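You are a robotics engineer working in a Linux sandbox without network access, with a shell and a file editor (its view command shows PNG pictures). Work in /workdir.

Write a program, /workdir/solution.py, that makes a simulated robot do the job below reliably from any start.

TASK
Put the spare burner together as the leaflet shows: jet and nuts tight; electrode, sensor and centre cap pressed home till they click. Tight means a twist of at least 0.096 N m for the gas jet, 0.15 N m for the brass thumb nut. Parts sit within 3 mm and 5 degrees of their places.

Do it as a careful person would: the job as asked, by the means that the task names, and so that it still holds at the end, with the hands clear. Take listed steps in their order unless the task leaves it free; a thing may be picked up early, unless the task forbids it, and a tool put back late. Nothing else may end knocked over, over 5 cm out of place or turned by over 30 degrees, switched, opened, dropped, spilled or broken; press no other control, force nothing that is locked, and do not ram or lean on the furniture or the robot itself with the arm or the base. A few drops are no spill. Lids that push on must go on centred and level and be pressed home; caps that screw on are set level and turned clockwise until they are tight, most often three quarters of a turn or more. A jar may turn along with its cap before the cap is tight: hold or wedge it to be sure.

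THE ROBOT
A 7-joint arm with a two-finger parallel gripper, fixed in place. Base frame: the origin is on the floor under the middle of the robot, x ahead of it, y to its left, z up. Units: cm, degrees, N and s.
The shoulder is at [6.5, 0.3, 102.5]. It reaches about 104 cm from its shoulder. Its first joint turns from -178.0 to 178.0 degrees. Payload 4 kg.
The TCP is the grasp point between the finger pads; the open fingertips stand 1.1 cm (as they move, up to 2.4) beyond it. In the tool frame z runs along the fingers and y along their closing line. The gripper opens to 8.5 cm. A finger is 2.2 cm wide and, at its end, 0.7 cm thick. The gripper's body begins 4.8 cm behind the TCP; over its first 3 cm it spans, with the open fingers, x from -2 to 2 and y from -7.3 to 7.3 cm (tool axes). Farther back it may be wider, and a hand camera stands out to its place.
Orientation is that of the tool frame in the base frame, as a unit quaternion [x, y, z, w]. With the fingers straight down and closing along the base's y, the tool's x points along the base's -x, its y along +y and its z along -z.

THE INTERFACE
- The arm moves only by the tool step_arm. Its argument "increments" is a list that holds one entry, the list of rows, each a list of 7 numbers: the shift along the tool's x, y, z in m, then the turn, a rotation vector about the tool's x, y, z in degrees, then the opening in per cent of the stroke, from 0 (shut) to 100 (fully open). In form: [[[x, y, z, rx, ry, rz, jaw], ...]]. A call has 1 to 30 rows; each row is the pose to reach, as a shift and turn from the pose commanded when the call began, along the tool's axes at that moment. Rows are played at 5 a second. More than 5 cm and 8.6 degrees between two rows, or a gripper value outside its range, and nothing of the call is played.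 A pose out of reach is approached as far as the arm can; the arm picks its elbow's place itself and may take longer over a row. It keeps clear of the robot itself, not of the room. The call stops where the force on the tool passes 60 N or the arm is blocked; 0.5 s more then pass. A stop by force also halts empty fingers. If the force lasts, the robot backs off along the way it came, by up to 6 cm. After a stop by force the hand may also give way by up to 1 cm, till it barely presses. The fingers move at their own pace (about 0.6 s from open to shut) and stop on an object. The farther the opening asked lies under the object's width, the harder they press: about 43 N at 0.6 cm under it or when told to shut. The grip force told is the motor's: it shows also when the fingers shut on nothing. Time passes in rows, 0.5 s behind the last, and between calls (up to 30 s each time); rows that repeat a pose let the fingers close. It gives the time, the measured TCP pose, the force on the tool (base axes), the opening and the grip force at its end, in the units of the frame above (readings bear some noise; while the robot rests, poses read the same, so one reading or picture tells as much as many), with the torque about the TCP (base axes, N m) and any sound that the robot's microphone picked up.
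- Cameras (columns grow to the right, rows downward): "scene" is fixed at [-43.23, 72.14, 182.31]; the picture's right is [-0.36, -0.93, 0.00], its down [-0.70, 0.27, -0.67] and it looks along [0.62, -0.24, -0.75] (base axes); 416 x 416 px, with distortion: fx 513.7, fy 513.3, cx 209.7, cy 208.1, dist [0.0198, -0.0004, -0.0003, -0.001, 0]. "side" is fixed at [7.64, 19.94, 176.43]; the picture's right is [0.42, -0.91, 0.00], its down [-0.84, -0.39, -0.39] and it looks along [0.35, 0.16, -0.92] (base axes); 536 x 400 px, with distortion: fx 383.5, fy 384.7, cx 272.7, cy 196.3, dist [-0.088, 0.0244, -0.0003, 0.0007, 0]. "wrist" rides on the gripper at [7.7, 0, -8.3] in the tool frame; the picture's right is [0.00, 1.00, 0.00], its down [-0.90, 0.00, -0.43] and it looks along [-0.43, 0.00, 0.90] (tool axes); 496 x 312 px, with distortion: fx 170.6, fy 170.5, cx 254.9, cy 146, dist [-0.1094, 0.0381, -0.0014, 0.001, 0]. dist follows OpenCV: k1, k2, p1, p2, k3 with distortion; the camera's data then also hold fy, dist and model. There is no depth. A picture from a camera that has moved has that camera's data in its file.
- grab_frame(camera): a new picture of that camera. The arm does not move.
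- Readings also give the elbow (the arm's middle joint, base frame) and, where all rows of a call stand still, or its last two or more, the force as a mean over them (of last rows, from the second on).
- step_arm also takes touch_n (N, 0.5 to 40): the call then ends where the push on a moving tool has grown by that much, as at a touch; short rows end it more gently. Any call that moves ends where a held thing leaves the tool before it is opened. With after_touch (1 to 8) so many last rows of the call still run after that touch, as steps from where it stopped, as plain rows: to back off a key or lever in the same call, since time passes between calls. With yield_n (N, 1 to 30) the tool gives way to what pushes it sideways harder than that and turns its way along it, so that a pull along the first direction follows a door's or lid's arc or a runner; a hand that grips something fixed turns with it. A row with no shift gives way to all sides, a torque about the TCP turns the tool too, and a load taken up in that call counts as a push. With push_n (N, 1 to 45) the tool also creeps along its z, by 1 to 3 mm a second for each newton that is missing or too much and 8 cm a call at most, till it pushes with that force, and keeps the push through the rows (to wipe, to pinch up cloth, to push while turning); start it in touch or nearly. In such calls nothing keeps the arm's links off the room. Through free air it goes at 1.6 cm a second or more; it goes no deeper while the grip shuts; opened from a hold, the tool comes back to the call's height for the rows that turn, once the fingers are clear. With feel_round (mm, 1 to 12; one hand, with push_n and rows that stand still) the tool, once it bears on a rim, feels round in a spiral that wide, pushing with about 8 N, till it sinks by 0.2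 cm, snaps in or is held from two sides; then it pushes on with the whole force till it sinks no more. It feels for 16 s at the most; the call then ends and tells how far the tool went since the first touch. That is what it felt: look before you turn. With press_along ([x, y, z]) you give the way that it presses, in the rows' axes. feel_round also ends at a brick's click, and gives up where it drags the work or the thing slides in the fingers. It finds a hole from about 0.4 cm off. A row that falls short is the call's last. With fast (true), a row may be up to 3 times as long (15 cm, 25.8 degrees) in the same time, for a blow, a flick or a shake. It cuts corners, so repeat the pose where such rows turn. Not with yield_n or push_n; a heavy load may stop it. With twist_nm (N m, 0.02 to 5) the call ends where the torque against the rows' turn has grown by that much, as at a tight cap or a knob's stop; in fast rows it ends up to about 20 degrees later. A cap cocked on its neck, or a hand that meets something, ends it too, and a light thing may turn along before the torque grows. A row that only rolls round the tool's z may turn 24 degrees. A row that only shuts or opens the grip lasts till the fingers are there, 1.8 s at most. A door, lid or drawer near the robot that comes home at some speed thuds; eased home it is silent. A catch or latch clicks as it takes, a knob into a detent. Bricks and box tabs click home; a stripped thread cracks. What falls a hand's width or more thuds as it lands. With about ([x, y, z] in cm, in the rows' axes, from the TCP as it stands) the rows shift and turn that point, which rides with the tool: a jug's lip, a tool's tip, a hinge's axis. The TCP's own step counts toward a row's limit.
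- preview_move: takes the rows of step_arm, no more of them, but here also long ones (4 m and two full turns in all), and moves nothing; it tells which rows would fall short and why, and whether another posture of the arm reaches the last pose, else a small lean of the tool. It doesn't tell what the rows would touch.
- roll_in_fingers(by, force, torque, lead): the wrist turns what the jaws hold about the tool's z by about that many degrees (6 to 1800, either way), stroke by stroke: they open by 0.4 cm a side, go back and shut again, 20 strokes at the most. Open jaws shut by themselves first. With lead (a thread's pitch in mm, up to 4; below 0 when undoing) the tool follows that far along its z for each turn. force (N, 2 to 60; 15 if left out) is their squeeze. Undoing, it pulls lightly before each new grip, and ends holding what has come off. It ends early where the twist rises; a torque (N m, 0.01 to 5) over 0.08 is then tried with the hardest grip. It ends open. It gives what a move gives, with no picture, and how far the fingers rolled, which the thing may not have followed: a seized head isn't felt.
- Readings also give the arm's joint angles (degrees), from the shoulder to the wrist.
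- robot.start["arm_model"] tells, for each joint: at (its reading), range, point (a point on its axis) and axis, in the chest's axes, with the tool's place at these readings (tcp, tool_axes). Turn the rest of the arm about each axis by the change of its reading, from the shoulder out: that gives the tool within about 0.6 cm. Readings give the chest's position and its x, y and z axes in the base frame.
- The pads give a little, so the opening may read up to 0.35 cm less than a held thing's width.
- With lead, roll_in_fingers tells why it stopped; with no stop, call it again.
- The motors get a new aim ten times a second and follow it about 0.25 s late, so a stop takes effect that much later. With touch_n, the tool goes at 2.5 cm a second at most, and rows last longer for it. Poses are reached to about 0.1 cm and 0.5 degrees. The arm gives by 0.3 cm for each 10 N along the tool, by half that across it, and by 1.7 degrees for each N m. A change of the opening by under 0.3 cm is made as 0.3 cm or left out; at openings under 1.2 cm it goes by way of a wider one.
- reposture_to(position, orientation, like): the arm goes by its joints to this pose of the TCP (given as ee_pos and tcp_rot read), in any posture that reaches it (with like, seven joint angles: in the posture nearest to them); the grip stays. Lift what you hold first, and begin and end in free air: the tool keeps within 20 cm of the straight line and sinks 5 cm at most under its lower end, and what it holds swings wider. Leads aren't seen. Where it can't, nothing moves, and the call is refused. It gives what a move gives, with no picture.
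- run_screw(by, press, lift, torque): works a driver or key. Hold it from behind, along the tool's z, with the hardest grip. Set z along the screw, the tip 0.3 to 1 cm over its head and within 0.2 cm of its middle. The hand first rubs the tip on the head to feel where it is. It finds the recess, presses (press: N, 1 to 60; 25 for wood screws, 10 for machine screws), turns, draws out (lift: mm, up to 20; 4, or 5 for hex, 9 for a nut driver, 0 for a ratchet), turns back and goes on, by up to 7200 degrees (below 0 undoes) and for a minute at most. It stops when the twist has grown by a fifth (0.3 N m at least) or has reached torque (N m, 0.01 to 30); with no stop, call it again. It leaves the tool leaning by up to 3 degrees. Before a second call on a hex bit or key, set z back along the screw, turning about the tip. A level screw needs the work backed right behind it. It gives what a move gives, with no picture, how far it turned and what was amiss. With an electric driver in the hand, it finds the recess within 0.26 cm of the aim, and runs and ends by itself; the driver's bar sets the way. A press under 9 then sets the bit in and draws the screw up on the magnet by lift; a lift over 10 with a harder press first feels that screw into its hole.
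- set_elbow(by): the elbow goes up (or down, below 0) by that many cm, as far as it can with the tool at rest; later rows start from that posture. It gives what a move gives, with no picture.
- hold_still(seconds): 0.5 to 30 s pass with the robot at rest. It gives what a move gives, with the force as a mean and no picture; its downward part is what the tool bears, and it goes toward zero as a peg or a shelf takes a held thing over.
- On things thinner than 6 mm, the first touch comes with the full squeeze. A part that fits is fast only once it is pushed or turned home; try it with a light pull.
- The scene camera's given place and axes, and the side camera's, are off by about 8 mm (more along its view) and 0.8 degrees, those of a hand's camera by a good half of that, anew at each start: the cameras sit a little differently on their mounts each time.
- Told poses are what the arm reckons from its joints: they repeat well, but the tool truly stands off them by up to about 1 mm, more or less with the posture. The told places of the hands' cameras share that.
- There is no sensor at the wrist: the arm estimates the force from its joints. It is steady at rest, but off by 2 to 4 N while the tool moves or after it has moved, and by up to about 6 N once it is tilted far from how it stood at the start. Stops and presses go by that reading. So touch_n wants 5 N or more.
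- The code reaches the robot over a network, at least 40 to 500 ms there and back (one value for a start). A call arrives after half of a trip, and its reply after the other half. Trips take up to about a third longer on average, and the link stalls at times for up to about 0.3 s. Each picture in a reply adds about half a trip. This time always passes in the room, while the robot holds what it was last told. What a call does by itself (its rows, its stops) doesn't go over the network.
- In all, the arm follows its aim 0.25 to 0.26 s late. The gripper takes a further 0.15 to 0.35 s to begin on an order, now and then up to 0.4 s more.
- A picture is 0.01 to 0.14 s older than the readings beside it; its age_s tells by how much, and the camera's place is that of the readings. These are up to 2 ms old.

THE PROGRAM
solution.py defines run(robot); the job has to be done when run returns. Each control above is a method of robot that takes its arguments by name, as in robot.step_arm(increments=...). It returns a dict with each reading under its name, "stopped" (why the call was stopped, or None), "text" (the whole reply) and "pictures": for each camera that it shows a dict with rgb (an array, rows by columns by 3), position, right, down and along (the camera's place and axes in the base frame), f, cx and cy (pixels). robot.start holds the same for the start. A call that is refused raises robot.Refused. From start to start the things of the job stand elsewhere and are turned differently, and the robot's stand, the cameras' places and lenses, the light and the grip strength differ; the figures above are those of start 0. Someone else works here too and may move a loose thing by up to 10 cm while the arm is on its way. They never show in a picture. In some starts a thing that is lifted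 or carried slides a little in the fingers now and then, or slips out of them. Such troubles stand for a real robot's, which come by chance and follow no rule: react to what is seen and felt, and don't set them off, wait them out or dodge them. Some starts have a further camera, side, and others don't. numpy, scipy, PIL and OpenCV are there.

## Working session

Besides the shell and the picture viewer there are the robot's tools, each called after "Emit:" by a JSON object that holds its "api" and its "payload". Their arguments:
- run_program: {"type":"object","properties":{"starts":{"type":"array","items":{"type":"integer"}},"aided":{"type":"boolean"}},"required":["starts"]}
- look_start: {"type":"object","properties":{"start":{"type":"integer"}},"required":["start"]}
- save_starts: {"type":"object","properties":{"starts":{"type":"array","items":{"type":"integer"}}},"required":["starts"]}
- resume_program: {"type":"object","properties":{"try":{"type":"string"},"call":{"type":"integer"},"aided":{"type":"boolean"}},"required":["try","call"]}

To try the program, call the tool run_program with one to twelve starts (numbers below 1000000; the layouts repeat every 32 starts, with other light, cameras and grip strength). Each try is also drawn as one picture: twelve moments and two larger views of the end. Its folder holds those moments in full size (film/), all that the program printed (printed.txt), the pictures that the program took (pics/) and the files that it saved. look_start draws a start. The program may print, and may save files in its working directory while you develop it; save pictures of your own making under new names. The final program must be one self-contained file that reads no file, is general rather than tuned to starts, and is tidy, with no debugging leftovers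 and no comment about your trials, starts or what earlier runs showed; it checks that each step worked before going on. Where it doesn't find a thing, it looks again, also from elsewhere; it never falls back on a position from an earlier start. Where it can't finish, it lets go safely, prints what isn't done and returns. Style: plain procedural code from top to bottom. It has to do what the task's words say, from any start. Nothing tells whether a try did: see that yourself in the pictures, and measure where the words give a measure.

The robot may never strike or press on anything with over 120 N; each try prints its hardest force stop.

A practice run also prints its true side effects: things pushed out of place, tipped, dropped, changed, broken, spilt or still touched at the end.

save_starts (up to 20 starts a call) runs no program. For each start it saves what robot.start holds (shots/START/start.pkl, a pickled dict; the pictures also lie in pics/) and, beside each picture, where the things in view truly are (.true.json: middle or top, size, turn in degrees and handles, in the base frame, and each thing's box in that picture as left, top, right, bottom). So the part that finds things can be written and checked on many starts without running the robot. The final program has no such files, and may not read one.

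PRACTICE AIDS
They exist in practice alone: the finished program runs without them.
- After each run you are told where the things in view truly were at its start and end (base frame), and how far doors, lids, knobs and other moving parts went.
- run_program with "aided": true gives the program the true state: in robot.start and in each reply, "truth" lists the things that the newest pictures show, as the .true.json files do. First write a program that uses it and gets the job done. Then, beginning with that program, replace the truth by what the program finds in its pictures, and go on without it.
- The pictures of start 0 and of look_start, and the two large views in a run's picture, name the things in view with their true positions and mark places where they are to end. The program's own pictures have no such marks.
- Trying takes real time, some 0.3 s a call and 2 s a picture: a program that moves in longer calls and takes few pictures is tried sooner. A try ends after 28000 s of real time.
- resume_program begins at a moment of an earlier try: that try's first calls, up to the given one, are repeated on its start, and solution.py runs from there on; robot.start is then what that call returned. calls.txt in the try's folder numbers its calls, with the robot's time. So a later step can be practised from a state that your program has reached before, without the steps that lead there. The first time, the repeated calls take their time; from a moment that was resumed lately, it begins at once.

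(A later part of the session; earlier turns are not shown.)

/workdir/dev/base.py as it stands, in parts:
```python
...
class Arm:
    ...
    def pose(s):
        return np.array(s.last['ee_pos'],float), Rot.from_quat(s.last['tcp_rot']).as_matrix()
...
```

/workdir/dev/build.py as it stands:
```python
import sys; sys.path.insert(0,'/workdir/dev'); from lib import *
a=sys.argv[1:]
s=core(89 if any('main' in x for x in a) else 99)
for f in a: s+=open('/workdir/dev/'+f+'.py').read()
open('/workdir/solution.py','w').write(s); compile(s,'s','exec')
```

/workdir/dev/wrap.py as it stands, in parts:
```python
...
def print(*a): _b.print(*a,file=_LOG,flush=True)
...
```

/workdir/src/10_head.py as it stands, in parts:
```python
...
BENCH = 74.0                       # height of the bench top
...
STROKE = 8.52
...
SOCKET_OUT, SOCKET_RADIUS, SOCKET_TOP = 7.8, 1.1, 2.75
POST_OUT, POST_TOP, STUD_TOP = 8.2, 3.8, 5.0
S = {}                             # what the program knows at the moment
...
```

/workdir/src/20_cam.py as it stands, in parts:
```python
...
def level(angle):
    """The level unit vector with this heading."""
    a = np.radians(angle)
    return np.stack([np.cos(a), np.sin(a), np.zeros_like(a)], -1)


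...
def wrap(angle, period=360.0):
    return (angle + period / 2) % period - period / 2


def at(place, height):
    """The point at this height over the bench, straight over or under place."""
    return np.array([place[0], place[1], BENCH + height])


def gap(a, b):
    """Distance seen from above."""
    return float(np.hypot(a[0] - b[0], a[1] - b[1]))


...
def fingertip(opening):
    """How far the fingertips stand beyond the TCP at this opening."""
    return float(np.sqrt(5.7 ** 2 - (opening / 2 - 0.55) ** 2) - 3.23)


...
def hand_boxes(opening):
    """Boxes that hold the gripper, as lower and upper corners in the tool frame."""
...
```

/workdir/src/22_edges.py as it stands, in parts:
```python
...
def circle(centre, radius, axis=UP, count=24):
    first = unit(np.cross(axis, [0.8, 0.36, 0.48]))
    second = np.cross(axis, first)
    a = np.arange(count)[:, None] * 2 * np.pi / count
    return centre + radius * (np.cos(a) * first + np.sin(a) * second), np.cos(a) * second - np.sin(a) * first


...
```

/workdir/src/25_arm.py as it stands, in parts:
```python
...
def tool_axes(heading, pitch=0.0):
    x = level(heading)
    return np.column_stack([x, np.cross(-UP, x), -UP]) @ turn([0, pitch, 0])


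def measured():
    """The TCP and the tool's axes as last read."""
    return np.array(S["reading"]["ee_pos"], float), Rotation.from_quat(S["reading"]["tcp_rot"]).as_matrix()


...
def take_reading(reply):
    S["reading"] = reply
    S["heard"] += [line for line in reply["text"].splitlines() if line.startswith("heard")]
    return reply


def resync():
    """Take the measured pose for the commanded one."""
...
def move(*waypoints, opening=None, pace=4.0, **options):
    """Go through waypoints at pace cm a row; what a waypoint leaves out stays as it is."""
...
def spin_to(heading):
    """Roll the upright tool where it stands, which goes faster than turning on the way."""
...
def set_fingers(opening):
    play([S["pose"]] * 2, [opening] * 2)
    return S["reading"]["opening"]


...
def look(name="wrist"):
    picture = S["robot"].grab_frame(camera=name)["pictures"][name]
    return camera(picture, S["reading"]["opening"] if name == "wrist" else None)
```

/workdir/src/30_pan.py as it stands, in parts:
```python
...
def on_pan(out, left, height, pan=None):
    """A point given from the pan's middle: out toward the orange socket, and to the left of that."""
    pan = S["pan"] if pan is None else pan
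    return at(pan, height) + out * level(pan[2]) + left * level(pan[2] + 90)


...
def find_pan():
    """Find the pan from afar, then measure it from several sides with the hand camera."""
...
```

View /workdir/start0/pics/000_scene.png

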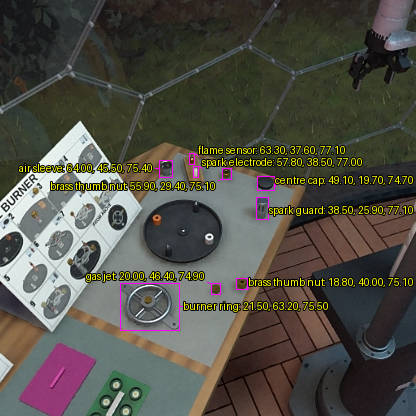

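```bash
cd /workdir; cat > dev/sheet.py <<'E'
import sys,pickle,cv2,numpy as np,glob
run=sys.argv[1]; idx=[int(a) for a in sys.argv[2].split(',')]; cols=int(sys.argv[3]) if len(sys.argv)>3 else 3; sc=float(sys.argv[4]) if len(sys.argv)>4 else 1
d=pickle.load(open(glob.glob(f'/workdir/runs/{run}*/log.pkl')[0],'rb'))['pics']
ims=[]
for i in idx:
    im=cv2.resize(d[i]['pic']['rgb'][:,:,::-1],(int(496*sc),int(312*sc)),interpolation=cv2.INTER_CUBIC); cv2.putText(im,f"{i} {d[i]['tag']}",(3,12),0,.45,(0,255,255),1); ims.append(im)
while len(ims)%cols: ims.append(ims[0]*0)
cv2.imwrite('/workdir/dev/v.png',np.vstack([np.hstack(ims[k:k+cols]) for k in range(0,len(ims),cols)]))
E
python3 dev/sheet.py 015_start5 0,1,5,6,7,8,9,10,11,12,14,15,16,17,18
```

```text
(no output)
```

View /workdir/dev/v.png

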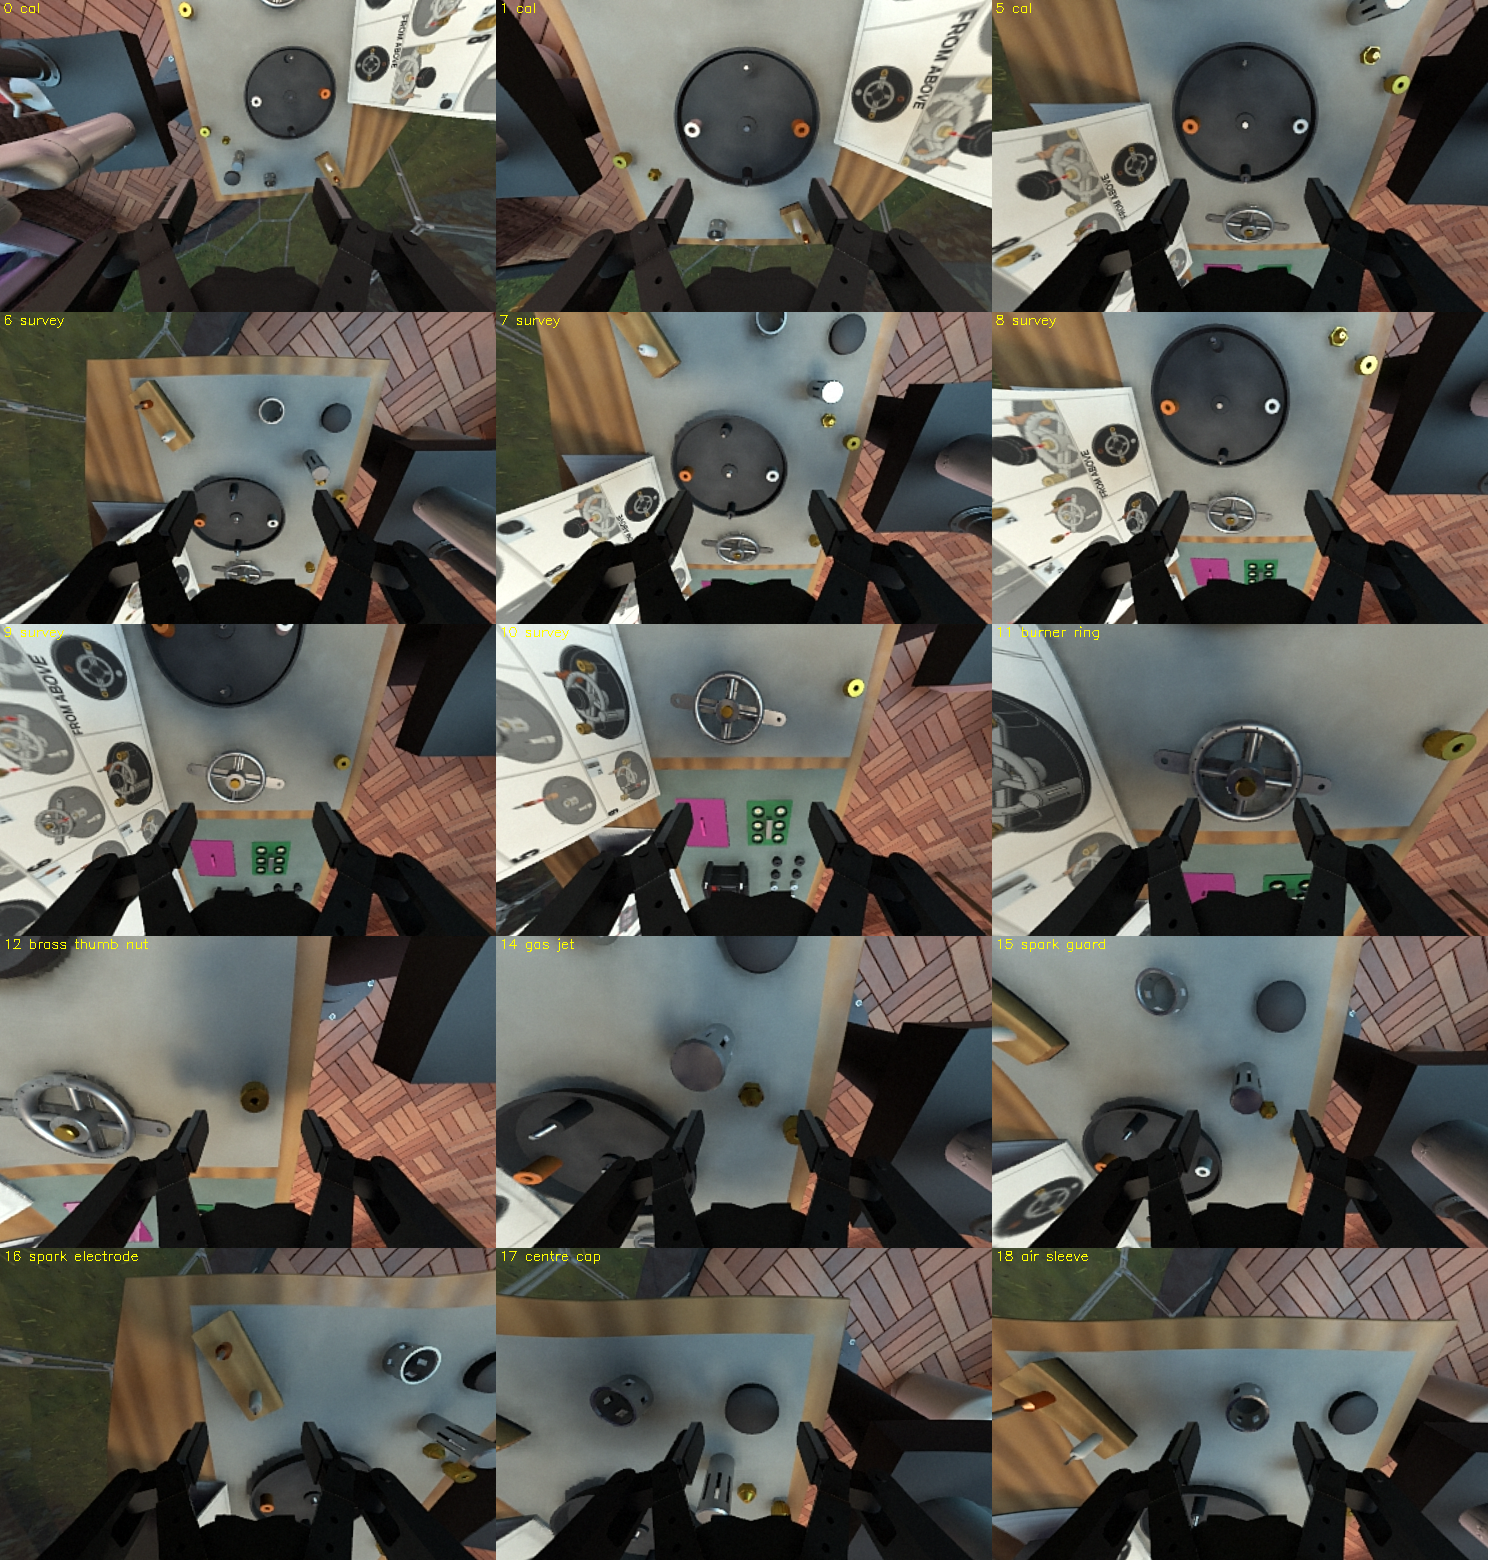

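```bash
cd /workdir; cat > dev/main_aided.py <<'E'

PARTS = {
 "gas jet":        dict(height=1.8, width=2.1, grip=0.2, radius=1.2, seat=1.5, meet=2.0),
 "air sleeve":     dict(height=2.8, width=3.8, grip=1.2, radius=1.9, seat=0.9, meet=0.9),
 "spark electrode":dict(height=4.9, width=1.3, grip=1.8, radius=0.65, seat=1.55, meet=1.7, shoulder=4.0),
 "flame sensor":   dict(height=5.1, width=1.3, grip=1.8, radius=0.65, seat=1.55, meet=1.7, shoulder=3.2),
 "burner ring":    dict(height=3.1, width=3.6, grip=1.5, radius=5.5, seat=3.8, meet=3.8),
 "brass thumb nut":dict(height=2.2, width=2.5, grip=1.1, radius=1.25, seat=4.1, meet=4.7),
 "centre cap":     dict(height=1.4, width=4.8, grip=0.3, radius=2.4, seat=6.2, meet=6.3, shoulder=1.4),
 "spark guard":    dict(height=6.2, width=2.9, grip=4.5, radius=1.45, seat=0.9, meet=0.9),
}
T={}
def see(tag):
    S['tag']=tag; cam=look()
    for n in {t['name'] for t in S['robot'].now}:
        new=[t for t in S['robot'].now if t['name']==n]
        if n=='brass thumb nut' and len(new)==1 and len(T.get(n,[]))==2:
            k=int(np.argmin([np.linalg.norm(np.array(t['centre'])-new[0]['centre']) for t in T[n]])); T[n][k]=new[0]
        else: T[n]=new
    return cam
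def true(name,near):
    return min(T[name],key=lambda t:np.linalg.norm(np.array(t['centre'])-near))
def say(what,name,near):
    t=true(name,near); p,R=measured(); print('   ',what,name,t['centre'],'yaw',t['yaw'],'tilt',t['tilt'],'in tool',((np.array(t['centre'])-p)@R).round(2)); return t
def survey():
    h=S['pan'][2]
    move([*S['pose'][:2],BENCH+18])
    for out,hd,lefts in ((-10,-90,(-16,-2,12,26)),(0,90,(22,8,-6,-20))):
        spin_to(h+hd)
        for left in lefts:
            move([*on_pan(out,left,18),h+hd,0],opening=STROKE); see('survey')
def clearance(pose, opening, points):
    local = (points - pose[:3]) @ tool_axes(*pose[3:])
    boxes = np.concatenate([hand_boxes(opening), [[[2,-3,-12],[10.5,3,-6.5]]]])
    out = np.maximum(boxes[:, 0] - local[:, None], local[:, None] - boxes[:, 1])
    return np.linalg.norm(np.maximum(out, 0), axis=2).min()
def obstacles(me):
    P=[circle(at(S['pan'],2),10.6,count=60)[0]]
    for n,ts in T.items():
        for t in ts:
            if n in PARTS and t is not me:
                for z in np.linspace(*t['foot_top_z'],4): P.append(circle(np.array([*t['centre'][:2],z]),PARTS[n]['radius'],count=12)[0])
    P.append(np.array([on_pan(13+.5*z,v,z) for z in range(0,27,2) for v in range(-5,42,2)]))
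    return np.concatenate(P)
def nudge(shift,**k):
    origin,axes=S['aim']; row=[*(shift@axes/100),0,0,0,100*S['opening']/STROKE]
    take_reading(S['robot'].step_arm(increments=[[[float(v) for v in row]]],**k))
    S['aim']=(origin+shift,axes); S['pose'][:3]+=shift
def press(limit,depth):
    p0=measured()[0]; f0=S['reading']['ft_force'][2]; n=len(S['heard'])
    for _ in range(16):
        p=measured()[0]; d=0.7*(p0-p); d[2]=-0.12
        nudge(d)
        if len(S['heard'])>n: return True
        if S['reading']['ft_force'][2]-f0>limit or p0[2]-measured()[0][2]>depth: break
    return False
def pick(name,near):
    P=PARTS[name]; h0=S['pan'][2]
    for attempt in range(4):
        t=true(name,near); c=np.array(t['centre']); near=c; foot=t['foot_top_z'][0]-BENCH
        if t['tilt']>10: print('LYING',t); return None
        op=min(P['width']+2.2,STROKE); z=foot+P['grip']+fingertip(P['width'])
        hs=np.arange(-120,181,15.)+h0
        if name=='gas jet': hs=h0+30+wrap(t['yaw']+90+60*np.arange(6)-h0-30)
        if name=='burner ring': hs=h0+30+wrap(t['yaw']+90+180*np.arange(2)-h0-30)
        ob=obstacles(t); sc=[min(clearance(np.array([*at(c,z),h,0]),op,ob),1.5)-abs(h-h0-75)/300 for h in hs]; h=hs[int(np.argmax(sc))]
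        move([*S['pose'][:2],max(S['pose'][2],BENCH+12)]); move([*(at(c,12)-6*level(h)),h,0],opening=op); see('above '+name)
        if gap(true(name,c)['centre'],c)>.3: print('MOVED(above)',name,c,true(name,c)); continue
        move(at(c,12),at(c,foot+P['height']+3.5)); see('hover '+name)
        if gap(true(name,c)['centre'],c)>.3: print('MOVED(hover)',name,c,true(name,c)); continue
        move(at(c,z),pace=.5,touch_n=7)
        w=set_fingers(0); see('grip '+name); t=say('grip',name,c)
        if abs(w-P['width'])>.4: print('MISSED',w); set_fingers(op); continue
        return t
def held(name):
    return abs(S['reading']['opening']-PARTS[name]['width'])<.4
def step(name,out,left,hd,near):
    P=PARTS[name]; h0=S['pan'][2]
    for attempt in range(3):
        t=pick(name,near)
        if t is None: return False
        c=np.array(t['centre']); drop=S['pose'][2]-t['foot_top_z'][0]; ok=True
        goal=on_pan(out,left,8.3+drop)
        ok=move([*S['pose'][:2],S['pose'][2]+2],pace=1) and move([*S['pose'][:2],goal[2]],pace=2)
        see('lift '+name); t=say('lift',name,measured()[0]-[0,0,drop-P['height']/2])
        h=S['pose'][3] if hd is None else h0+hd
        if held(name):
            move([*goal,h],pace=3); 
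            if held(name): move(on_pan(out,left,max(P['meet']+1.2,7 if name=='spark guard' else 5.6 if name=='burner ring' else 0)+drop+(1 if name=='air sleeve' else .5)),pace=1.5)
            see('over '+name); t=say('over',name,measured()[0]-[0,0,drop-P['height']/2])
        if not held(name):
            print('DROPPED',name); move([*S['pose'][:2],BENCH+18],opening=STROKE); see('dropped'); survey(); print(T[name]); near=c; continue
        p,R=measured(); off=np.array(t['centre'])-p; 
        if np.hypot(*off[:2])<.2: off[:2]=0
        if abs(-off[2]+P['height']/2-drop)>.2: print('SLID',off); drop=-off[2]+P['height']/2
        if name=='burner ring':
            e=wrap(t['yaw']-h0-90,180); print('yaw error',e); h-=e
        xy=on_pan(out,left,0)[:2]-off[:2]
        move([*xy,S['pose'][2],h]); move([*xy,BENCH+P['meet']+drop-.5],pace=.15,touch_n=5)
        print('    foot at touch',round(measured()[0][2]-drop-BENCH,2),'expected',P['meet'])
        see('touch '+name); near=on_pan(out,left,P['seat']+P['height']/2); say('touch',name,near)
        if name in('gas jet','brass thumb nut'):
            lead,tq=(1.5,.16) if name=='gas jet' else (1.0,.25)
            for k in range(5):
                r=take_reading(S['robot'].roll_in_fingers(by=1800,force=15,torque=tq,lead=lead)); resync(); S['opening']=r['opening']
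                see('screwed '+name); say('screwed',name,near)
                if 'rose to' in r['text']: break
            if S['strip'] and left<=0:
                for tq in (.3,.45,.7,1.0):
                    r=take_reading(S['robot'].roll_in_fingers(by=90,force=15,torque=tq,lead=lead)); resync(); S['opening']=r['opening']
                    see('screwed '+name); say('over-screwed',name,near)
        elif 'shoulder' in P:
            done=press(24,.4); print('    press in grip',done); see('pressed '+name); say('pressed',name,near)
            if not done:
                move([*xy,measured()[0][2]],opening=P['width']+1.2); set_fingers(P['width']+1.2)
                top=P['meet']+P['shoulder']+fingertip(0.3)
                move([*xy,BENCH+top+.4]); set_fingers(0); move([*xy,BENCH+top-.6],pace=.15,touch_n=5)
                done=press(35,.5); print('    press on shoulder',done); see('pressed '+name); say('pressed',name,near)
            move([*xy,measured()[0][2]+.05])
        set_fingers(P['width']+1.5)
        move([*xy,BENCH+P['seat']+P['height']+3.5],pace=1.5); see('up '+name); say('up',name,near)
        return True
def run(robot):
    S.update(robot=robot, reading=robot.start, heard=[], mount=np.zeros(6), opening=STROKE); resync()
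    S['tag']='cal'; find_pan(); print('mount',S['mount'].round(3),'pan',S['pan'].round(3))
    S['strip']=int(S['pan'][0]*10)%3==0; print('strip test',S['strip'])
    survey(); print('pan true',T['burner pan'])
    for name,out,left,hd in (('gas jet',0,0,None),('air sleeve',0,0,None),('spark electrode',-SOCKET_OUT,0,90),('flame sensor',SOCKET_OUT,0,90),('burner ring',0,0,0),('brass thumb nut',0,POST_OUT,45),('brass thumb nut',0,-POST_OUT,45),('centre cap',0,0,90),('spark guard',-SOCKET_OUT,0,0)):
        print('==',name)
        near=[np.array(t['centre']) for t in T[name] if gap(t['centre'],S['pan'])>11]
        if not near or not step(name,out,left,hd,near[0]): print('SKIPPED',name)
    move([*S['pose'][:2],BENCH+14])
    for hd in (0,90,-60):
        spin_to(S['pan'][2]+hd); move([*on_pan(0,0,14),S['pan'][2]+hd],opening=STROKE); see('end')
    move([*S['pose'][:2],BENCH+25])
E
python3 dev/build.py main_aided wrap
```

```text
(no output)
```

Emit:
{"api": "run_program", "payload": {"starts": [0,1,2,4,5,6,7,8,9,10,11,12], "aided": true}}

```text
start 0: the program ran to its end; ended at 791 s after 294 calls; force stops 0; side effects: none; picture: runs/016_start0/film.png
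truly, at the start (base frame, cm): air sleeve middle [64.0, 45.5, 75.4], turned 147.0 degrees; burner ring middle [21.5, 63.2, 75.5], turned 30.0 degrees; spark guard middle [38.5, 25.9, 77.1], turned 32.0 degrees; gas jet middle [20.0, 46.4, 74.9], turned -160.0 degrees; centre cap middle [49.1, 19.7, 74.7], turned -156.0 degrees; spark electrode middle [57.8, 38.5, 77.0], turned -9.0 degrees; flame sensor middle [63.3, 37.6, 77.1], turned -9.0 degrees; brass thumb nut middle [18.8, 40.0, 75.1], turned -175.0 degrees; brass thumb nut middle [55.9, 29.4, 75.1], turned 164.0 degrees
truly, at the end (base frame, cm): air sleeve middle [39.8, 48.4, 76.3], turned 147.0 degrees; burner ring middle [39.8, 48.4, 79.3], turned -45.0 degrees; spark guard middle [34.2, 42.8, 78.0], turned -43.0 degrees; gas jet middle [39.7, 48.4, 76.4], turned -158.0 degrees; centre cap middle [39.8, 48.4, 80.9], turned -141.0 degrees; spark electrode middle [34.2, 42.8, 78.0], turned 7.0 degrees; flame sensor middle [45.3, 53.9, 78.1], turned 7.0 degrees; brass thumb nut middle [34.0, 54.2, 79.2], turned -91.0 degrees; brass thumb nut middle [45.5, 42.6, 79.2], turned 103.0 degrees; burner pan middle [39.7, 48.4, 76.5], turned -45.0 degrees; probe holder middle [60.5, 38.0, 75.0], turned -9.0 degrees; burner leaflet middle [43.9, 78.0, 87.3], turned -45.0 degrees

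start 1: the program ran to its end; ended at 908 s after 302 calls; force stops 0; side effects: none; picture: runs/016_start1/film.png
truly, at the start (base frame, cm): air sleeve middle [29.7, 34.6, 75.4], turned -179.0 degrees; burner ring middle [25.3, 67.7, 75.5], turned 50.0 degrees; spark guard middle [44.4, 23.4, 77.1], turned 71.0 degrees; gas jet middle [61.4, 38.0, 74.9], turned 83.0 degrees; centre cap middle [39.1, 33.5, 74.7], turned 21.0 degrees; spark electrode middle [60.7, 55.6, 77.0], turned -14.0 degrees; flame sensor middle [66.1, 54.2, 77.1], turned -14.0 degrees; brass thumb nut middle [19.5, 43.6, 75.1], turned -121.0 degrees; brass thumb nut middle [17.7, 52.8, 75.1], turned -88.0 degrees
truly, at the end (base frame, cm): air sleeve middle [39.7, 53.3, 76.3], turned -178.0 degrees; burner ring middle [39.6, 53.4, 79.3], turned -44.0 degrees; spark guard middle [34.2, 47.8, 78.0], turned -2.0 degrees; gas jet middle [39.7, 53.4, 76.4], turned -147.0 degrees; centre cap middle [39.6, 53.4, 80.9], turned 35.0 degrees; spark electrode middle [60.7, 55.6, 77.0], turned -14.0 degrees; flame sensor middle [66.1, 54.2, 77.1], turned -14.0 degrees; brass thumb nut middle [33.8, 59.1, 79.2], turned 174.0 degrees; brass thumb nut middle [45.5, 47.6, 79.2], turned 141.0 degrees; burner pan middle [39.7, 53.4, 76.5], turned -45.0 degrees; burner leaflet middle [43.9, 83.0, 87.3], turned -45.0 degrees; probe holder middle [63.4, 54.9, 75.0], turned -14.0 degrees

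start 2: the program crashed; ended at 135 s after 83 calls; force stops 0; side effects: none; picture: runs/016_start2/film.png
truly, at the start (base frame, cm): air sleeve middle [51.3, 16.9, 75.4], turned 20.0 degrees; burner ring middle [24.8, 53.0, 75.5], turned 50.0 degrees; spark guard middle [58.0, 23.2, 77.1], turned 82.0 degrees; gas jet middle [33.2, 19.3, 74.9], turned 171.0 degrees; centre cap middle [46.9, 10.5, 74.7], turned 0.0 degrees; spark electrode middle [58.1, 38.2, 77.0], turned -77.0 degrees; flame sensor middle [59.4, 32.8, 77.1], turned -77.0 degrees; brass thumb nut middle [44.9, 18.1, 75.1], turned -35.0 degrees; brass thumb nut middle [37.3, 13.1, 75.1], turned 147.0 degrees
truly, at the end (base frame, cm): air sleeve middle [51.3, 16.9, 75.4], turned 20.0 degrees; burner ring middle [24.8, 53.0, 75.5], turned 50.0 degrees; spark guard middle [58.0, 23.2, 77.1], turned 82.0 degrees; gas jet middle [33.2, 19.3, 74.9], turned 171.0 degrees; centre cap middle [46.9, 10.5, 74.7], turned 0.0 degrees; spark electrode middle [58.1, 38.2, 77.0], turned -77.0 degrees; flame sensor middle [59.4, 32.8, 77.1], turned -77.0 degrees; brass thumb nut middle [44.9, 18.1, 75.1], turned -35.0 degrees; brass thumb nut middle [37.3, 13.1, 75.1], turned 147.0 degrees
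Traceback (most recent call last):
  File "solution.py", line 591, in run
    try: _run(spy)
         ~~~~^^^^^
  File "solution.py", line 556, in run
    S['tag']='cal'; find_pan(); print('mount',S['mount'].round(3),'pan',S['pan'].round(3))
                    ~~~~~~~~^^
  File "solution.py", line 431, in find_pan
    raise GiveUp("the burner pan wasn't found")
<run_path>.GiveUp: the burner pan wasn't found

start 4: the program ran to its end; ended at 760 s after 298 calls; force stops 0; side effects: none; picture: runs/016_start4/film.png
truly, at the start (base frame, cm): air sleeve middle [56.0, 24.0, 75.4], turned -67.0 degrees; burner ring middle [24.4, 57.6, 75.5], turned 55.0 degrees; spark guard middle [50.0, 26.7, 77.1], turned -37.0 degrees; gas jet middle [40.7, 19.0, 74.9], turned -116.0 degrees; centre cap middle [48.8, 19.5, 74.7], turned 2.0 degrees; spark electrode middle [58.3, 37.9, 77.0], turned -55.0 degrees; flame sensor middle [61.5, 33.3, 77.1], turned -55.0 degrees; brass thumb nut middle [5.5, 48.1, 75.1], turned 164.0 degrees; brass thumb nut middle [30.0, 23.6, 75.1], turned -135.0 degrees
truly, at the end (base frame, cm): air sleeve middle [39.8, 43.3, 76.3], turned -67.0 degrees; burner ring middle [39.8, 43.3, 79.3], turned -45.0 degrees; spark guard middle [34.3, 37.7, 78.0], turned -112.0 degrees; gas jet middle [39.8, 43.3, 76.4], turned -114.0 degrees; centre cap middle [39.8, 43.3, 80.9], turned 17.0 degrees; spark electrode middle [34.2, 37.8, 78.0], turned -29.0 degrees; flame sensor middle [45.3, 48.8, 78.1], turned -38.0 degrees; brass thumb nut middle [34.0, 49.1, 79.2], turned 107.0 degrees; brass thumb nut middle [45.6, 37.5, 79.2], turned 175.0 degrees; burner pan middle [39.8, 43.3, 76.5], turned -45.0 degrees; probe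 holder middle [59.9, 35.6, 75.0], turned -55.0 degrees; burner leaflet middle [43.9, 73.0, 87.3], turned -45.0 degrees

start 5: the program ran to its end; ended at 821 s after 270 calls; force stops 0; side effects: none; picture: runs/016_start5/film.png
truly, at the start (base frame, cm): air sleeve middle [45.2, -20.6, 75.4], turned -59.0 degrees; burner ring middle [51.1, 25.7, 75.5], turned -11.0 degrees; spark guard middle [37.4, -11.8, 77.1], turned -55.0 degrees; gas jet middle [34.7, -6.9, 74.9], turned -155.0 degrees; centre cap middle [34.1, -19.2, 74.7], turned 54.0 degrees; spark electrode middle [61.4, -17.0, 77.0], turned -61.0 degrees; flame sensor middle [64.1, -21.9, 77.1], turned -61.0 degrees; brass thumb nut middle [30.2, -3.3, 75.1], turned -88.0 degrees; brass thumb nut middle [32.3, 22.2, 75.1], turned 27.0 degrees
truly, at the end (base frame, cm): air sleeve middle [51.7, 2.6, 76.3], turned -59.0 degrees; burner ring middle [51.8, 2.6, 79.3], turned -90.0 degrees; spark guard middle [43.9, 2.6, 78.0], turned -130.0 degrees; gas jet middle [51.7, 2.6, 76.4], turned -151.0 degrees; centre cap middle [51.8, 2.6, 80.9], turned 69.0 degrees; flame sensor middle [59.5, 2.6, 78.1], turned -46.0 degrees; brass thumb nut middle [51.7, 10.8, 79.2], turned -140.0 degrees; brass thumb nut middle [51.7, -5.6, 79.2], turned -32.0 degrees; burner pan middle [51.7, 2.6, 76.5], turned -90.0 degrees; burner leaflet middle [75.6, 20.6, 87.3], turned -90.0 degrees; probe holder middle [62.7, -19.5, 75.0], turned -61.0 degrees

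start 6: the program ran to its end; ended at 465 s after 325 calls; force stops 0; side effects: none; picture: runs/016_start6/film.png
truly, at the start (base frame, cm): air sleeve middle [39.9, 28.1, 75.4], turned 76.0 degrees; burner ring middle [14.7, 64.1, 75.5], turned 51.0 degrees; spark guard middle [51.3, 51.3, 77.1], turned -153.0 degrees; gas jet middle [5.3, 45.0, 74.9], turned 83.0 degrees; centre cap middle [34.4, 20.7, 74.7], turned -56.0 degrees; spark electrode middle [48.0, 41.7, 77.0], turned -63.0 degrees; flame sensor middle [50.5, 36.7, 77.1], turned -63.0 degrees; brass thumb nut middle [8.7, 40.1, 75.1], turned 165.0 degrees; brass thumb nut middle [7.2, 49.3, 75.1], turned -4.0 degrees; burner pan middle [29.7, 48.4, 76.5], turned -45.0 degrees; probe holder middle [49.3, 39.2, 75.0], turned -63.0 degrees
truly, at the end (base frame, cm): air sleeve middle [29.7, 48.3, 76.3], turned 75.0 degrees; burner ring middle [29.6, 48.4, 79.3], turned -45.0 degrees; spark guard middle [24.1, 42.9, 78.0], turned 177.0 degrees; gas jet middle [29.7, 48.4, 76.4], turned 85.0 degrees; centre cap middle [29.6, 48.4, 80.9], turned -41.0 degrees; spark electrode middle [24.2, 42.9, 78.0], turned -46.0 degrees; flame sensor middle [35.2, 53.9, 78.1], turned -59.0 degrees; brass thumb nut middle [28.7, 56.8, 76.1], turned -83.0 degrees; brass thumb nut middle [30.7, 40.5, 76.1], turned -23.0 degrees; burner pan middle [29.7, 48.4, 76.5], turned -45.0 degrees; probe holder middle [49.2, 39.1, 75.0], turned -63.0 degrees; burner leaflet middle [33.9, 78.0, 87.3], turned -45.0 degrees

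start 7: the program ran to its end; ended at 778 s after 283 calls; force stops 0; side effects: none; picture: runs/016_start7/film.png
truly, at the start (base frame, cm): air sleeve middle [47.3, 29.7, 75.4], turned 134.0 degrees; burner ring middle [20.0, 68.5, 75.5], turned 44.0 degrees; spark guard middle [33.5, 26.5, 77.1], turned 43.0 degrees; gas jet middle [10.8, 52.4, 74.9], turned -18.0 degrees; centre cap middle [65.2, 47.5, 74.7], turned -13.0 degrees; spark electrode middle [52.9, 47.4, 77.0], turned -58.0 degrees; flame sensor middle [55.9, 42.7, 77.1], turned -58.0 degrees; brass thumb nut middle [13.2, 45.1, 75.1], turned -159.0 degrees; brass thumb nut middle [16.4, 52.1, 75.1], turned -158.0 degrees; probe holder middle [54.4, 45.0, 75.0], turned -58.0 degrees; burner pan middle [34.7, 53.4, 76.5], turned -45.0 degrees
truly, at the end (base frame, cm): air sleeve middle [34.6, 53.5, 76.3], turned 135.0 degrees; burner ring middle [34.7, 53.4, 79.3], turned -45.0 degrees; spark guard middle [29.3, 47.9, 78.0], turned -32.0 degrees; gas jet middle [34.7, 53.4, 76.4], turned 94.0 degrees; centre cap middle [61.2, 53.8, 74.7], turned -18.0 degrees; spark electrode middle [29.2, 47.9, 78.0], turned -42.0 degrees; flame sensor middle [40.2, 58.9, 78.1], turned -42.0 degrees; brass thumb nut middle [28.9, 59.2, 79.2], turned 144.0 degrees; brass thumb nut middle [40.5, 47.6, 79.2], turned 147.0 degrees; burner pan middle [34.7, 53.4, 76.5], turned -45.0 degrees; probe holder middle [54.3, 45.0, 75.0], turned -58.0 degrees; burner leaflet middle [38.9, 83.0, 87.3], turned -45.0 degrees

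start 8: the program crashed; ended at 101 s after 53 calls; force stops 0; side effects: none; picture: runs/016_start8/film.png
truly, at the start (base frame, cm): air sleeve middle [42.4, 27.1, 75.4], turned 127.0 degrees; burner ring middle [15.7, 65.0, 75.5], turned 47.0 degrees; spark guard middle [35.2, 18.2, 77.1], turned 121.0 degrees; gas jet middle [48.2, 26.6, 74.9], turned -117.0 degrees; centre cap middle [32.0, 28.4, 74.7], turned -144.0 degrees; spark electrode middle [47.4, 48.8, 77.0], turned -58.0 degrees; flame sensor middle [50.4, 44.0, 77.1], turned -58.0 degrees; brass thumb nut middle [24.1, 24.7, 75.1], turned -49.0 degrees; brass thumb nut middle [6.3, 46.4, 75.1], turned 18.0 degrees; probe holder middle [48.9, 46.4, 75.0], turned -58.0 degrees
truly, at the end (base frame, cm): air sleeve middle [42.4, 27.1, 75.4], turned 127.0 degrees; burner ring middle [15.7, 65.0, 75.5], turned 47.0 degrees; spark guard middle [35.2, 18.2, 77.1], turned 121.0 degrees; gas jet middle [48.2, 26.6, 74.9], turned -117.0 degrees; centre cap middle [32.0, 28.4, 74.7], turned -144.0 degrees; spark electrode middle [47.4, 48.8, 77.0], turned -58.0 degrees; flame sensor middle [50.4, 44.0, 77.1], turned -58.0 degrees; brass thumb nut middle [24.1, 24.7, 75.1], turned -49.0 degrees; brass thumb nut middle [6.3, 46.4, 75.1], turned 18.0 degrees
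Traceback (most recent call last):
  File "solution.py", line 591, in run
    try: _run(spy)
         ~~~~^^^^^
  File "solution.py", line 556, in run
    S['tag']='cal'; find_pan(); print('mount',S['mount'].round(3),'pan',S['pan'].round(3))
                    ~~~~~~~~^^
  File "solution.py", line 431, in find_pan
    raise GiveUp("the burner pan wasn't found")
<run_path>.GiveUp: the burner pan wasn't found

start 9: the program ran to its end; ended at 705 s after 307 calls; force stops 0; side effects: none; picture: runs/016_start9/film.png
truly, at the start (base frame, cm): air sleeve middle [55.1, 24.1, 75.4], turned 179.0 degrees; burner ring middle [33.0, 58.8, 75.5], turned 44.0 degrees; spark guard middle [47.0, 19.9, 77.1], turned 129.0 degrees; gas jet middle [37.4, 26.7, 74.9], turned -56.0 degrees; centre cap middle [56.8, 13.3, 74.7], turned -120.0 degrees; spark electrode middle [73.3, 39.6, 77.0], turned -72.0 degrees; flame sensor middle [75.0, 34.3, 77.1], turned -72.0 degrees; brass thumb nut middle [29.7, 43.0, 75.1], turned -165.0 degrees; brass thumb nut middle [21.5, 40.0, 75.1], turned -100.0 degrees; burner pan middle [49.7, 43.4, 76.5], turned -45.0 degrees; probe holder middle [74.2, 36.9, 75.0], turned -72.0 degrees
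truly, at the end (base frame, cm): air sleeve middle [49.6, 43.3, 76.3], turned 178.0 degrees; burner ring middle [49.6, 43.4, 79.3], turned -45.0 degrees; spark guard middle [44.1, 37.9, 78.0], turned 55.0 degrees; gas jet middle [49.6, 43.3, 76.4], turned -57.0 degrees; centre cap middle [49.6, 43.4, 80.9], turned -106.0 degrees; spark electrode middle [73.3, 39.6, 77.0], turned -72.0 degrees; flame sensor middle [75.0, 34.3, 77.1], turned -72.0 degrees; brass thumb nut middle [46.3, 50.8, 76.1], turned -38.0 degrees; brass thumb nut middle [55.4, 37.5, 79.2], turned -166.0 degrees; burner pan middle [49.6, 43.3, 76.5], turned -45.0 degrees; burner leaflet middle [53.9, 73.0, 87.3], turned -45.0 degrees; probe holder middle [74.2, 36.9, 75.0], turned -72.0 degrees

start 10: the program ran to its end; ended at 824 s after 312 calls; force stops 0; side effects: none; picture: runs/016_start10/film.png
truly, at the start (base frame, cm): air sleeve middle [49.0, 26.8, 75.4], turned 175.0 degrees; burner ring middle [25.8, 69.7, 75.5], turned 44.0 degrees; spark guard middle [61.8, 55.8, 77.1], turned 139.0 degrees; gas jet middle [21.1, 40.5, 74.9], turned -140.0 degrees; centre cap middle [40.3, 28.3, 74.7], turned 17.0 degrees; spark electrode middle [57.9, 46.7, 77.0], turned -41.0 degrees; flame sensor middle [62.1, 43.0, 77.1], turned -41.0 degrees; brass thumb nut middle [12.0, 51.6, 75.1], turned 63.0 degrees; brass thumb nut middle [21.7, 49.7, 75.1], turned -72.0 degrees
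truly, at the end (base frame, cm): air sleeve middle [39.8, 53.4, 76.3], turned 179.0 degrees; burner ring middle [39.8, 53.4, 79.3], turned -45.0 degrees; spark guard middle [61.8, 55.8, 77.1], turned 139.0 degrees; gas jet middle [39.7, 53.4, 76.4], turned -2.0 degrees; centre cap middle [39.8, 53.4, 80.9], turned 33.0 degrees; spark electrode middle [34.2, 47.9, 78.0], turned -27.0 degrees; flame sensor middle [45.3, 58.9, 78.2], turned -32.0 degrees; brass thumb nut middle [33.9, 59.2, 79.2], turned 4.0 degrees; brass thumb nut middle [45.5, 47.6, 79.2], turned -130.0 degrees; burner pan middle [39.7, 53.4, 76.5], turned -45.0 degrees; probe holder middle [60.0, 44.9, 75.0], turned -41.0 degrees; burner leaflet middle [43.9, 83.0, 87.3], turned -45.0 degrees

start 11: the program ran to its end; ended at 737 s after 276 calls; force stops 0; side effects: none; picture: runs/016_start11/film.png
truly, at the start (base frame, cm): air sleeve middle [54.2, 37.4, 75.4], turned 73.0 degrees; burner ring middle [21.7, 68.6, 75.5], turned 45.0 degrees; spark guard middle [40.7, 34.9, 77.1], turned -151.0 degrees; gas jet middle [32.7, 28.0, 74.9], turned -179.0 degrees; centre cap middle [42.2, 28.1, 74.7], turned -31.0 degrees; spark electrode middle [52.5, 49.7, 77.0], turned -58.0 degrees; flame sensor middle [55.4, 45.0, 77.1], turned -58.0 degrees; brass thumb nut middle [4.4, 64.8, 75.1], turned 41.0 degrees; brass thumb nut middle [15.0, 52.1, 75.1], turned -177.0 degrees; burner pan middle [34.7, 53.4, 76.5], turned -45.0 degrees; probe holder middle [53.9, 47.3, 75.0], turned -58.0 degrees
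truly, at the end (base frame, cm): air sleeve middle [34.8, 53.3, 76.3], turned 73.0 degrees; burner ring middle [34.8, 53.4, 79.3], turned -44.0 degrees; spark guard middle [29.2, 47.8, 78.0], turned 134.0 degrees; gas jet middle [34.7, 53.4, 76.4], turned -175.0 degrees; centre cap middle [34.8, 53.4, 80.9], turned -16.0 degrees; spark electrode middle [29.2, 47.8, 78.0], turned -43.0 degrees; flame sensor middle [40.2, 58.9, 78.1], turned -41.0 degrees; brass thumb nut middle [28.9, 59.2, 79.2], turned -17.0 degrees; brass thumb nut middle [40.5, 47.6, 79.2], turned 131.0 degrees; burner pan middle [34.7, 53.4, 76.5], turned -45.0 degrees; probe holder middle [53.9, 47.3, 75.0], turned -58.0 degrees; burner leaflet middle [38.9, 83.0, 87.3], turned -45.0 degrees

start 12: the program crashed; ended at 137 s after 96 calls; force stops 0; side effects: none; picture: runs/016_start12/film.png
truly, at the start (base frame, cm): air sleeve middle [66.7, 26.0, 75.4], turned -152.0 degrees; burner ring middle [25.0, 57.2, 75.5], turned 76.0 degrees; spark guard middle [52.4, 17.6, 77.1], turned 38.0 degrees; gas jet middle [45.1, 24.1, 74.9], turned -51.0 degrees; centre cap middle [34.9, 23.5, 74.7], turned 148.0 degrees; spark electrode middle [67.7, 45.7, 77.0], turned -47.0 degrees; flame sensor middle [71.5, 41.6, 77.1], turned -47.0 degrees; brass thumb nut middle [12.8, 44.2, 75.1], turned -3.0 degrees; brass thumb nut middle [25.7, 40.2, 75.1], turned 27.0 degrees; burner pan middle [44.7, 43.4, 76.5], turned -45.0 degrees; probe holder middle [69.6, 43.7, 75.0], turned -47.0 degrees
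truly, at the end (base frame, cm): air sleeve middle [66.7, 26.0, 75.4], turned -152.0 degrees; burner ring middle [25.0, 57.2, 75.5], turned 76.0 degrees; spark guard middle [52.4, 17.6, 77.1], turned 38.0 degrees; gas jet middle [45.1, 24.1, 74.9], turned -51.0 degrees; centre cap middle [34.9, 23.5, 74.7], turned 148.0 degrees; spark electrode middle [67.7, 45.7, 77.0], turned -47.0 degrees; flame sensor middle [71.5, 41.6, 77.1], turned -47.0 degrees; brass thumb nut middle [12.8, 44.2, 75.1], turned -3.0 degrees; brass thumb nut middle [25.7, 40.2, 75.1], turned 27.0 degrees
Traceback (most recent call last):
  File "solution.py", line 591, in run
    try: _run(spy)
         ~~~~^^^^^
  File "solution.py", line 556, in run
    S['tag']='cal'; find_pan(); print('mount',S['mount'].round(3),'pan',S['pan'].round(3))
                    ~~~~~~~~^^
  File "solution.py", line 431, in find_pan
    raise GiveUp("the burner pan wasn't found")
<run_path>.GiveUp: the burner pan wasn't found
```

```bash
cd /workdir; for s in 0 1 4 5 6 7 9 10 11; do echo "##### $s"; grep -E "^(==|MOVED|MISSED|DROPPED|SLID|LYING|SKIPPED|mount|strip|real|yaw e)|foot at|press |left the|thud|crack" runs/016_start$s/log.txt | sed -e 's/^ *//' | cut -c1-150 | tr '\n' '|' | sed -e 's/|==/\n==/g' -e 's/foot at touch/ft/g' -e 's/expected/ex/g'; echo; done
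```

```text
##### 0
mount [-0.156  0.482 -0.067 -0.607  0.16   0.126] pan [39.786 48.338 44.864]|strip test False
== gas jet|ft 1.98 ex 2.0
== air sleeve|ft 0.93 ex 0.9
== spark electrode|ft 1.57 ex 1.7|press in grip True
== flame sensor|ft 1.54 ex 1.7|press in grip True
== burner ring|MOVED(hover) burner ring [21.5 63.2 75.5] {'name': 'burner ring', 'centre': [20.2, 57.6, 75.5], 'size': [18.8, 11.7, 3.1], 'yaw': 35.0, 'tilt': 0, 'fo|yaw error 0.13567354090221784|ft 3.75 ex 3.8
== brass thumb nut|ft 4.74 ex 4.7
== brass thumb nut|ft 4.78 ex 4.7
== centre cap|ft 6.38 ex 6.3|press in grip True
== spark guard|ft 0.97 ex 0.9|real 1082.237628698349 cpu 11.594705181|
##### 1
mount [-0.094 -0.244  0.086 -0.407  0.262  0.202] pan [39.69  53.372 45.629]|strip test True
== gas jet|ft 2.21 ex 2.0
== air sleeve|ft 0.94 ex 0.9
== spark electrode|MISSED 0.0|MISSED 0.0|MISSED 0.0|MISSED 0.0|SKIPPED spark electrode
== flame sensor|MISSED 0.0|MISSED 0.0|MISSED 0.0|MISSED 0.0|SKIPPED flame sensor
== burner ring|yaw error 0.37136503120535735|ft 3.76 ex 3.8
== brass thumb nut|ft 4.75 ex 4.7
== brass thumb nut|ft 4.76 ex 4.7
== centre cap|ft 6.41 ex 6.3|press in grip True
== spark guard|ft 0.84 ex 0.9|real 1228.7417886257172 cpu 10.863474574|
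##### 4
mount [ 0.174  0.072  0.4   -0.965  0.285 -0.014] pan [39.858 43.355 45.217]|strip test False
== gas jet|ft 1.9 ex 2.0
== air sleeve|ft 0.89 ex 0.9
== spark electrode|ft 2.22 ex 1.7|press in grip False|press on shoulder True
== flame sensor|ft 1.64 ex 1.7|press in grip True
== burner ring|yaw error -0.21716754113631964|ft 3.8 ex 3.8
== brass thumb nut|ft 4.75 ex 4.7
== brass thumb nut|ft 4.77 ex 4.7
== centre cap|ft 6.34 ex 6.3|press in grip True
== spark guard|ft 0.85 ex 0.9|real 1071.2815980911255 cpu 13.095706429|
##### 5
mount [ 0.04  -0.255 -0.17  -0.725  0.155  0.085] pan [5.1709e+01 2.6170e+00 3.0000e-02]|strip test False
== gas jet|ft 1.97 ex 2.0
== air sleeve|ft 0.9 ex 0.9
== spark electrode|ft 1.62 ex 1.7|press in grip True
== flame sensor|ft 1.52 ex 1.7|press in grip True
== burner ring|yaw error -0.030202951395921218|ft 3.82 ex 3.8
== brass thumb nut|ft 4.78 ex 4.7
== brass thumb nut|ft 4.69 ex 4.7
== centre cap|ft 6.33 ex 6.3|press in grip True
== spark guard|ft 0.84 ex 0.9|real 1147.17475938797 cpu 9.830459565|
##### 6
mount [ 0.382  0.306  0.428 -0.54  -0.986  1.282] pan [29.587 48.292 43.265]|strip test False
== gas jet|MOVED(hover) gas jet [ 5.3 45.  74.9] {'name': 'gas jet', 'centre': [10.5, 44.2, 74.9], 'size': [2.1, 2.4, 1.8], 'yaw': 85.0, 'tilt': 0, 'foot_top_z':|MOVED(above) gas jet [10.5 44.2 74.9] {'name': 'gas jet', 'centre': [11.9, 44.0, 74.9], 'size': [2.1, 2.4, 1.8], 'yaw': 84.0, 'tilt': 0, 'foot_top_z':|ft 1.97 ex 2.0
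== air sleeve|ft 0.92 ex 0.9
== spark electrode|ft 2.77 ex 1.7|press in grip False|press on shoulder True
== flame sensor|ft 2.7 ex 1.7|press in grip False|press on shoulder True
== burner ring|yaw error -0.2651683172986168|ft 5.0 ex 3.8
== brass thumb nut|ft 4.73 ex 4.7
== brass thumb nut|ft 4.98 ex 4.7
== centre cap|ft 6.6 ex 6.3|press in grip True
== spark guard|ft 0.89 ex 0.9|real 669.3843965530396 cpu 12.936897125|
##### 7
mount [-0.391 -0.16   0.66  -0.195 -0.449 -0.161] pan [34.685 53.427 45.185]|strip test False
== gas jet|ft 2.23 ex 2.0
== air sleeve|ft 0.93 ex 0.9
== spark electrode|ft 1.57 ex 1.7|press in grip True
== flame sensor|ft 1.55 ex 1.7|press in grip True
== burner ring|yaw error 0.8149825416489023|ft 3.78 ex 3.8
== brass thumb nut|ft 4.73 ex 4.7
== brass thumb nut|ft 4.72 ex 4.7
== centre cap|MISSED 0.0|MISSED 0.0|MISSED 0.0|MISSED 0.0|SKIPPED centre cap
== spark guard|ft 0.89 ex 0.9|real 1117.5547626018524 cpu 10.242658088|
##### 9
mount [ 0.416 -0.095  0.521 -0.165 -0.9    1.6  ] pan [49.527 43.353 43.477]|strip test True
== gas jet|ft 1.99 ex 2.0
== air sleeve|ft 0.97 ex 0.9
== spark electrode|MISSED 0.0|MISSED 0.0|MISSED 0.0|MISSED 0.0|SKIPPED spark electrode
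== flame sensor|MISSED 0.0|MISSED 0.0|MISSED 0.0|MISSED 0.0|SKIPPED flame sensor
== burner ring|MOVED(hover) burner ring [33.  58.8 75.5] {'name': 'burner ring', 'centre': [30.4, 63.4, 75.5], 'size': [18.8, 11.7, 3.1], 'yaw': 45.0, 'tilt': 0, 'fo|yaw error 0.5227043814193166|ft 4.84 ex 3.8
== brass thumb nut|ft 4.97 ex 4.7
== brass thumb nut|ft 4.75 ex 4.7
== centre cap|ft 6.37 ex 6.3|press in grip True
== spark guard|ft 2.73 ex 0.9|real 1040.954437494278 cpu 11.529667754|
##### 10
mount [-0.181 -0.387  0.224 -0.464 -0.09   0.171] pan [39.786 53.418 45.089]|strip test False
== gas jet|ft 2.18 ex 2.0
== air sleeve|MOVED(hover) air sleeve [49.  26.8 75.4] {'name': 'air sleeve', 'centre': [54.5, 30.0, 75.4], 'size': [3.8, 3.8, 2.8], 'yaw': 179.0, 'tilt': 0, 'foot_|ft 0.85 ex 0.9
== spark electrode|ft 1.66 ex 1.7|press in grip True
== flame sensor|ft 2.75 ex 1.7|press in grip False|press on shoulder False
== burner ring|yaw error 0.91062278169926|ft 3.67 ex 3.8
== brass thumb nut|ft 4.71 ex 4.7
== brass thumb nut|ft 4.72 ex 4.7
== centre cap|ft 6.46 ex 6.3|press in grip True
== spark guard|MISSED 0.0|MISSED 0.0|MISSED 0.0|MISSED 0.0|SKIPPED spark guard|real 1254.0251803398132 cpu 10.626177818|
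##### 11
mount [-0.034 -0.072  0.09  -0.388  0.151  0.086] pan [34.715 53.393 45.025]|strip test False
== gas jet|ft 1.94 ex 2.0
== air sleeve|ft 1.38 ex 0.9
== spark electrode|ft 1.61 ex 1.7|press in grip True
== flame sensor|ft 1.63 ex 1.7|press in grip True
== burner ring|yaw error -0.025362730596128813|ft 3.69 ex 3.8
== brass thumb nut|ft 4.72 ex 4.7
== brass thumb nut|ft 4.75 ex 4.7
== centre cap|ft 6.37 ex 6.3|press in grip True
== spark guard|ft 0.87 ex 0.9|real 1156.2825214862823 cpu 9.240083374|
```

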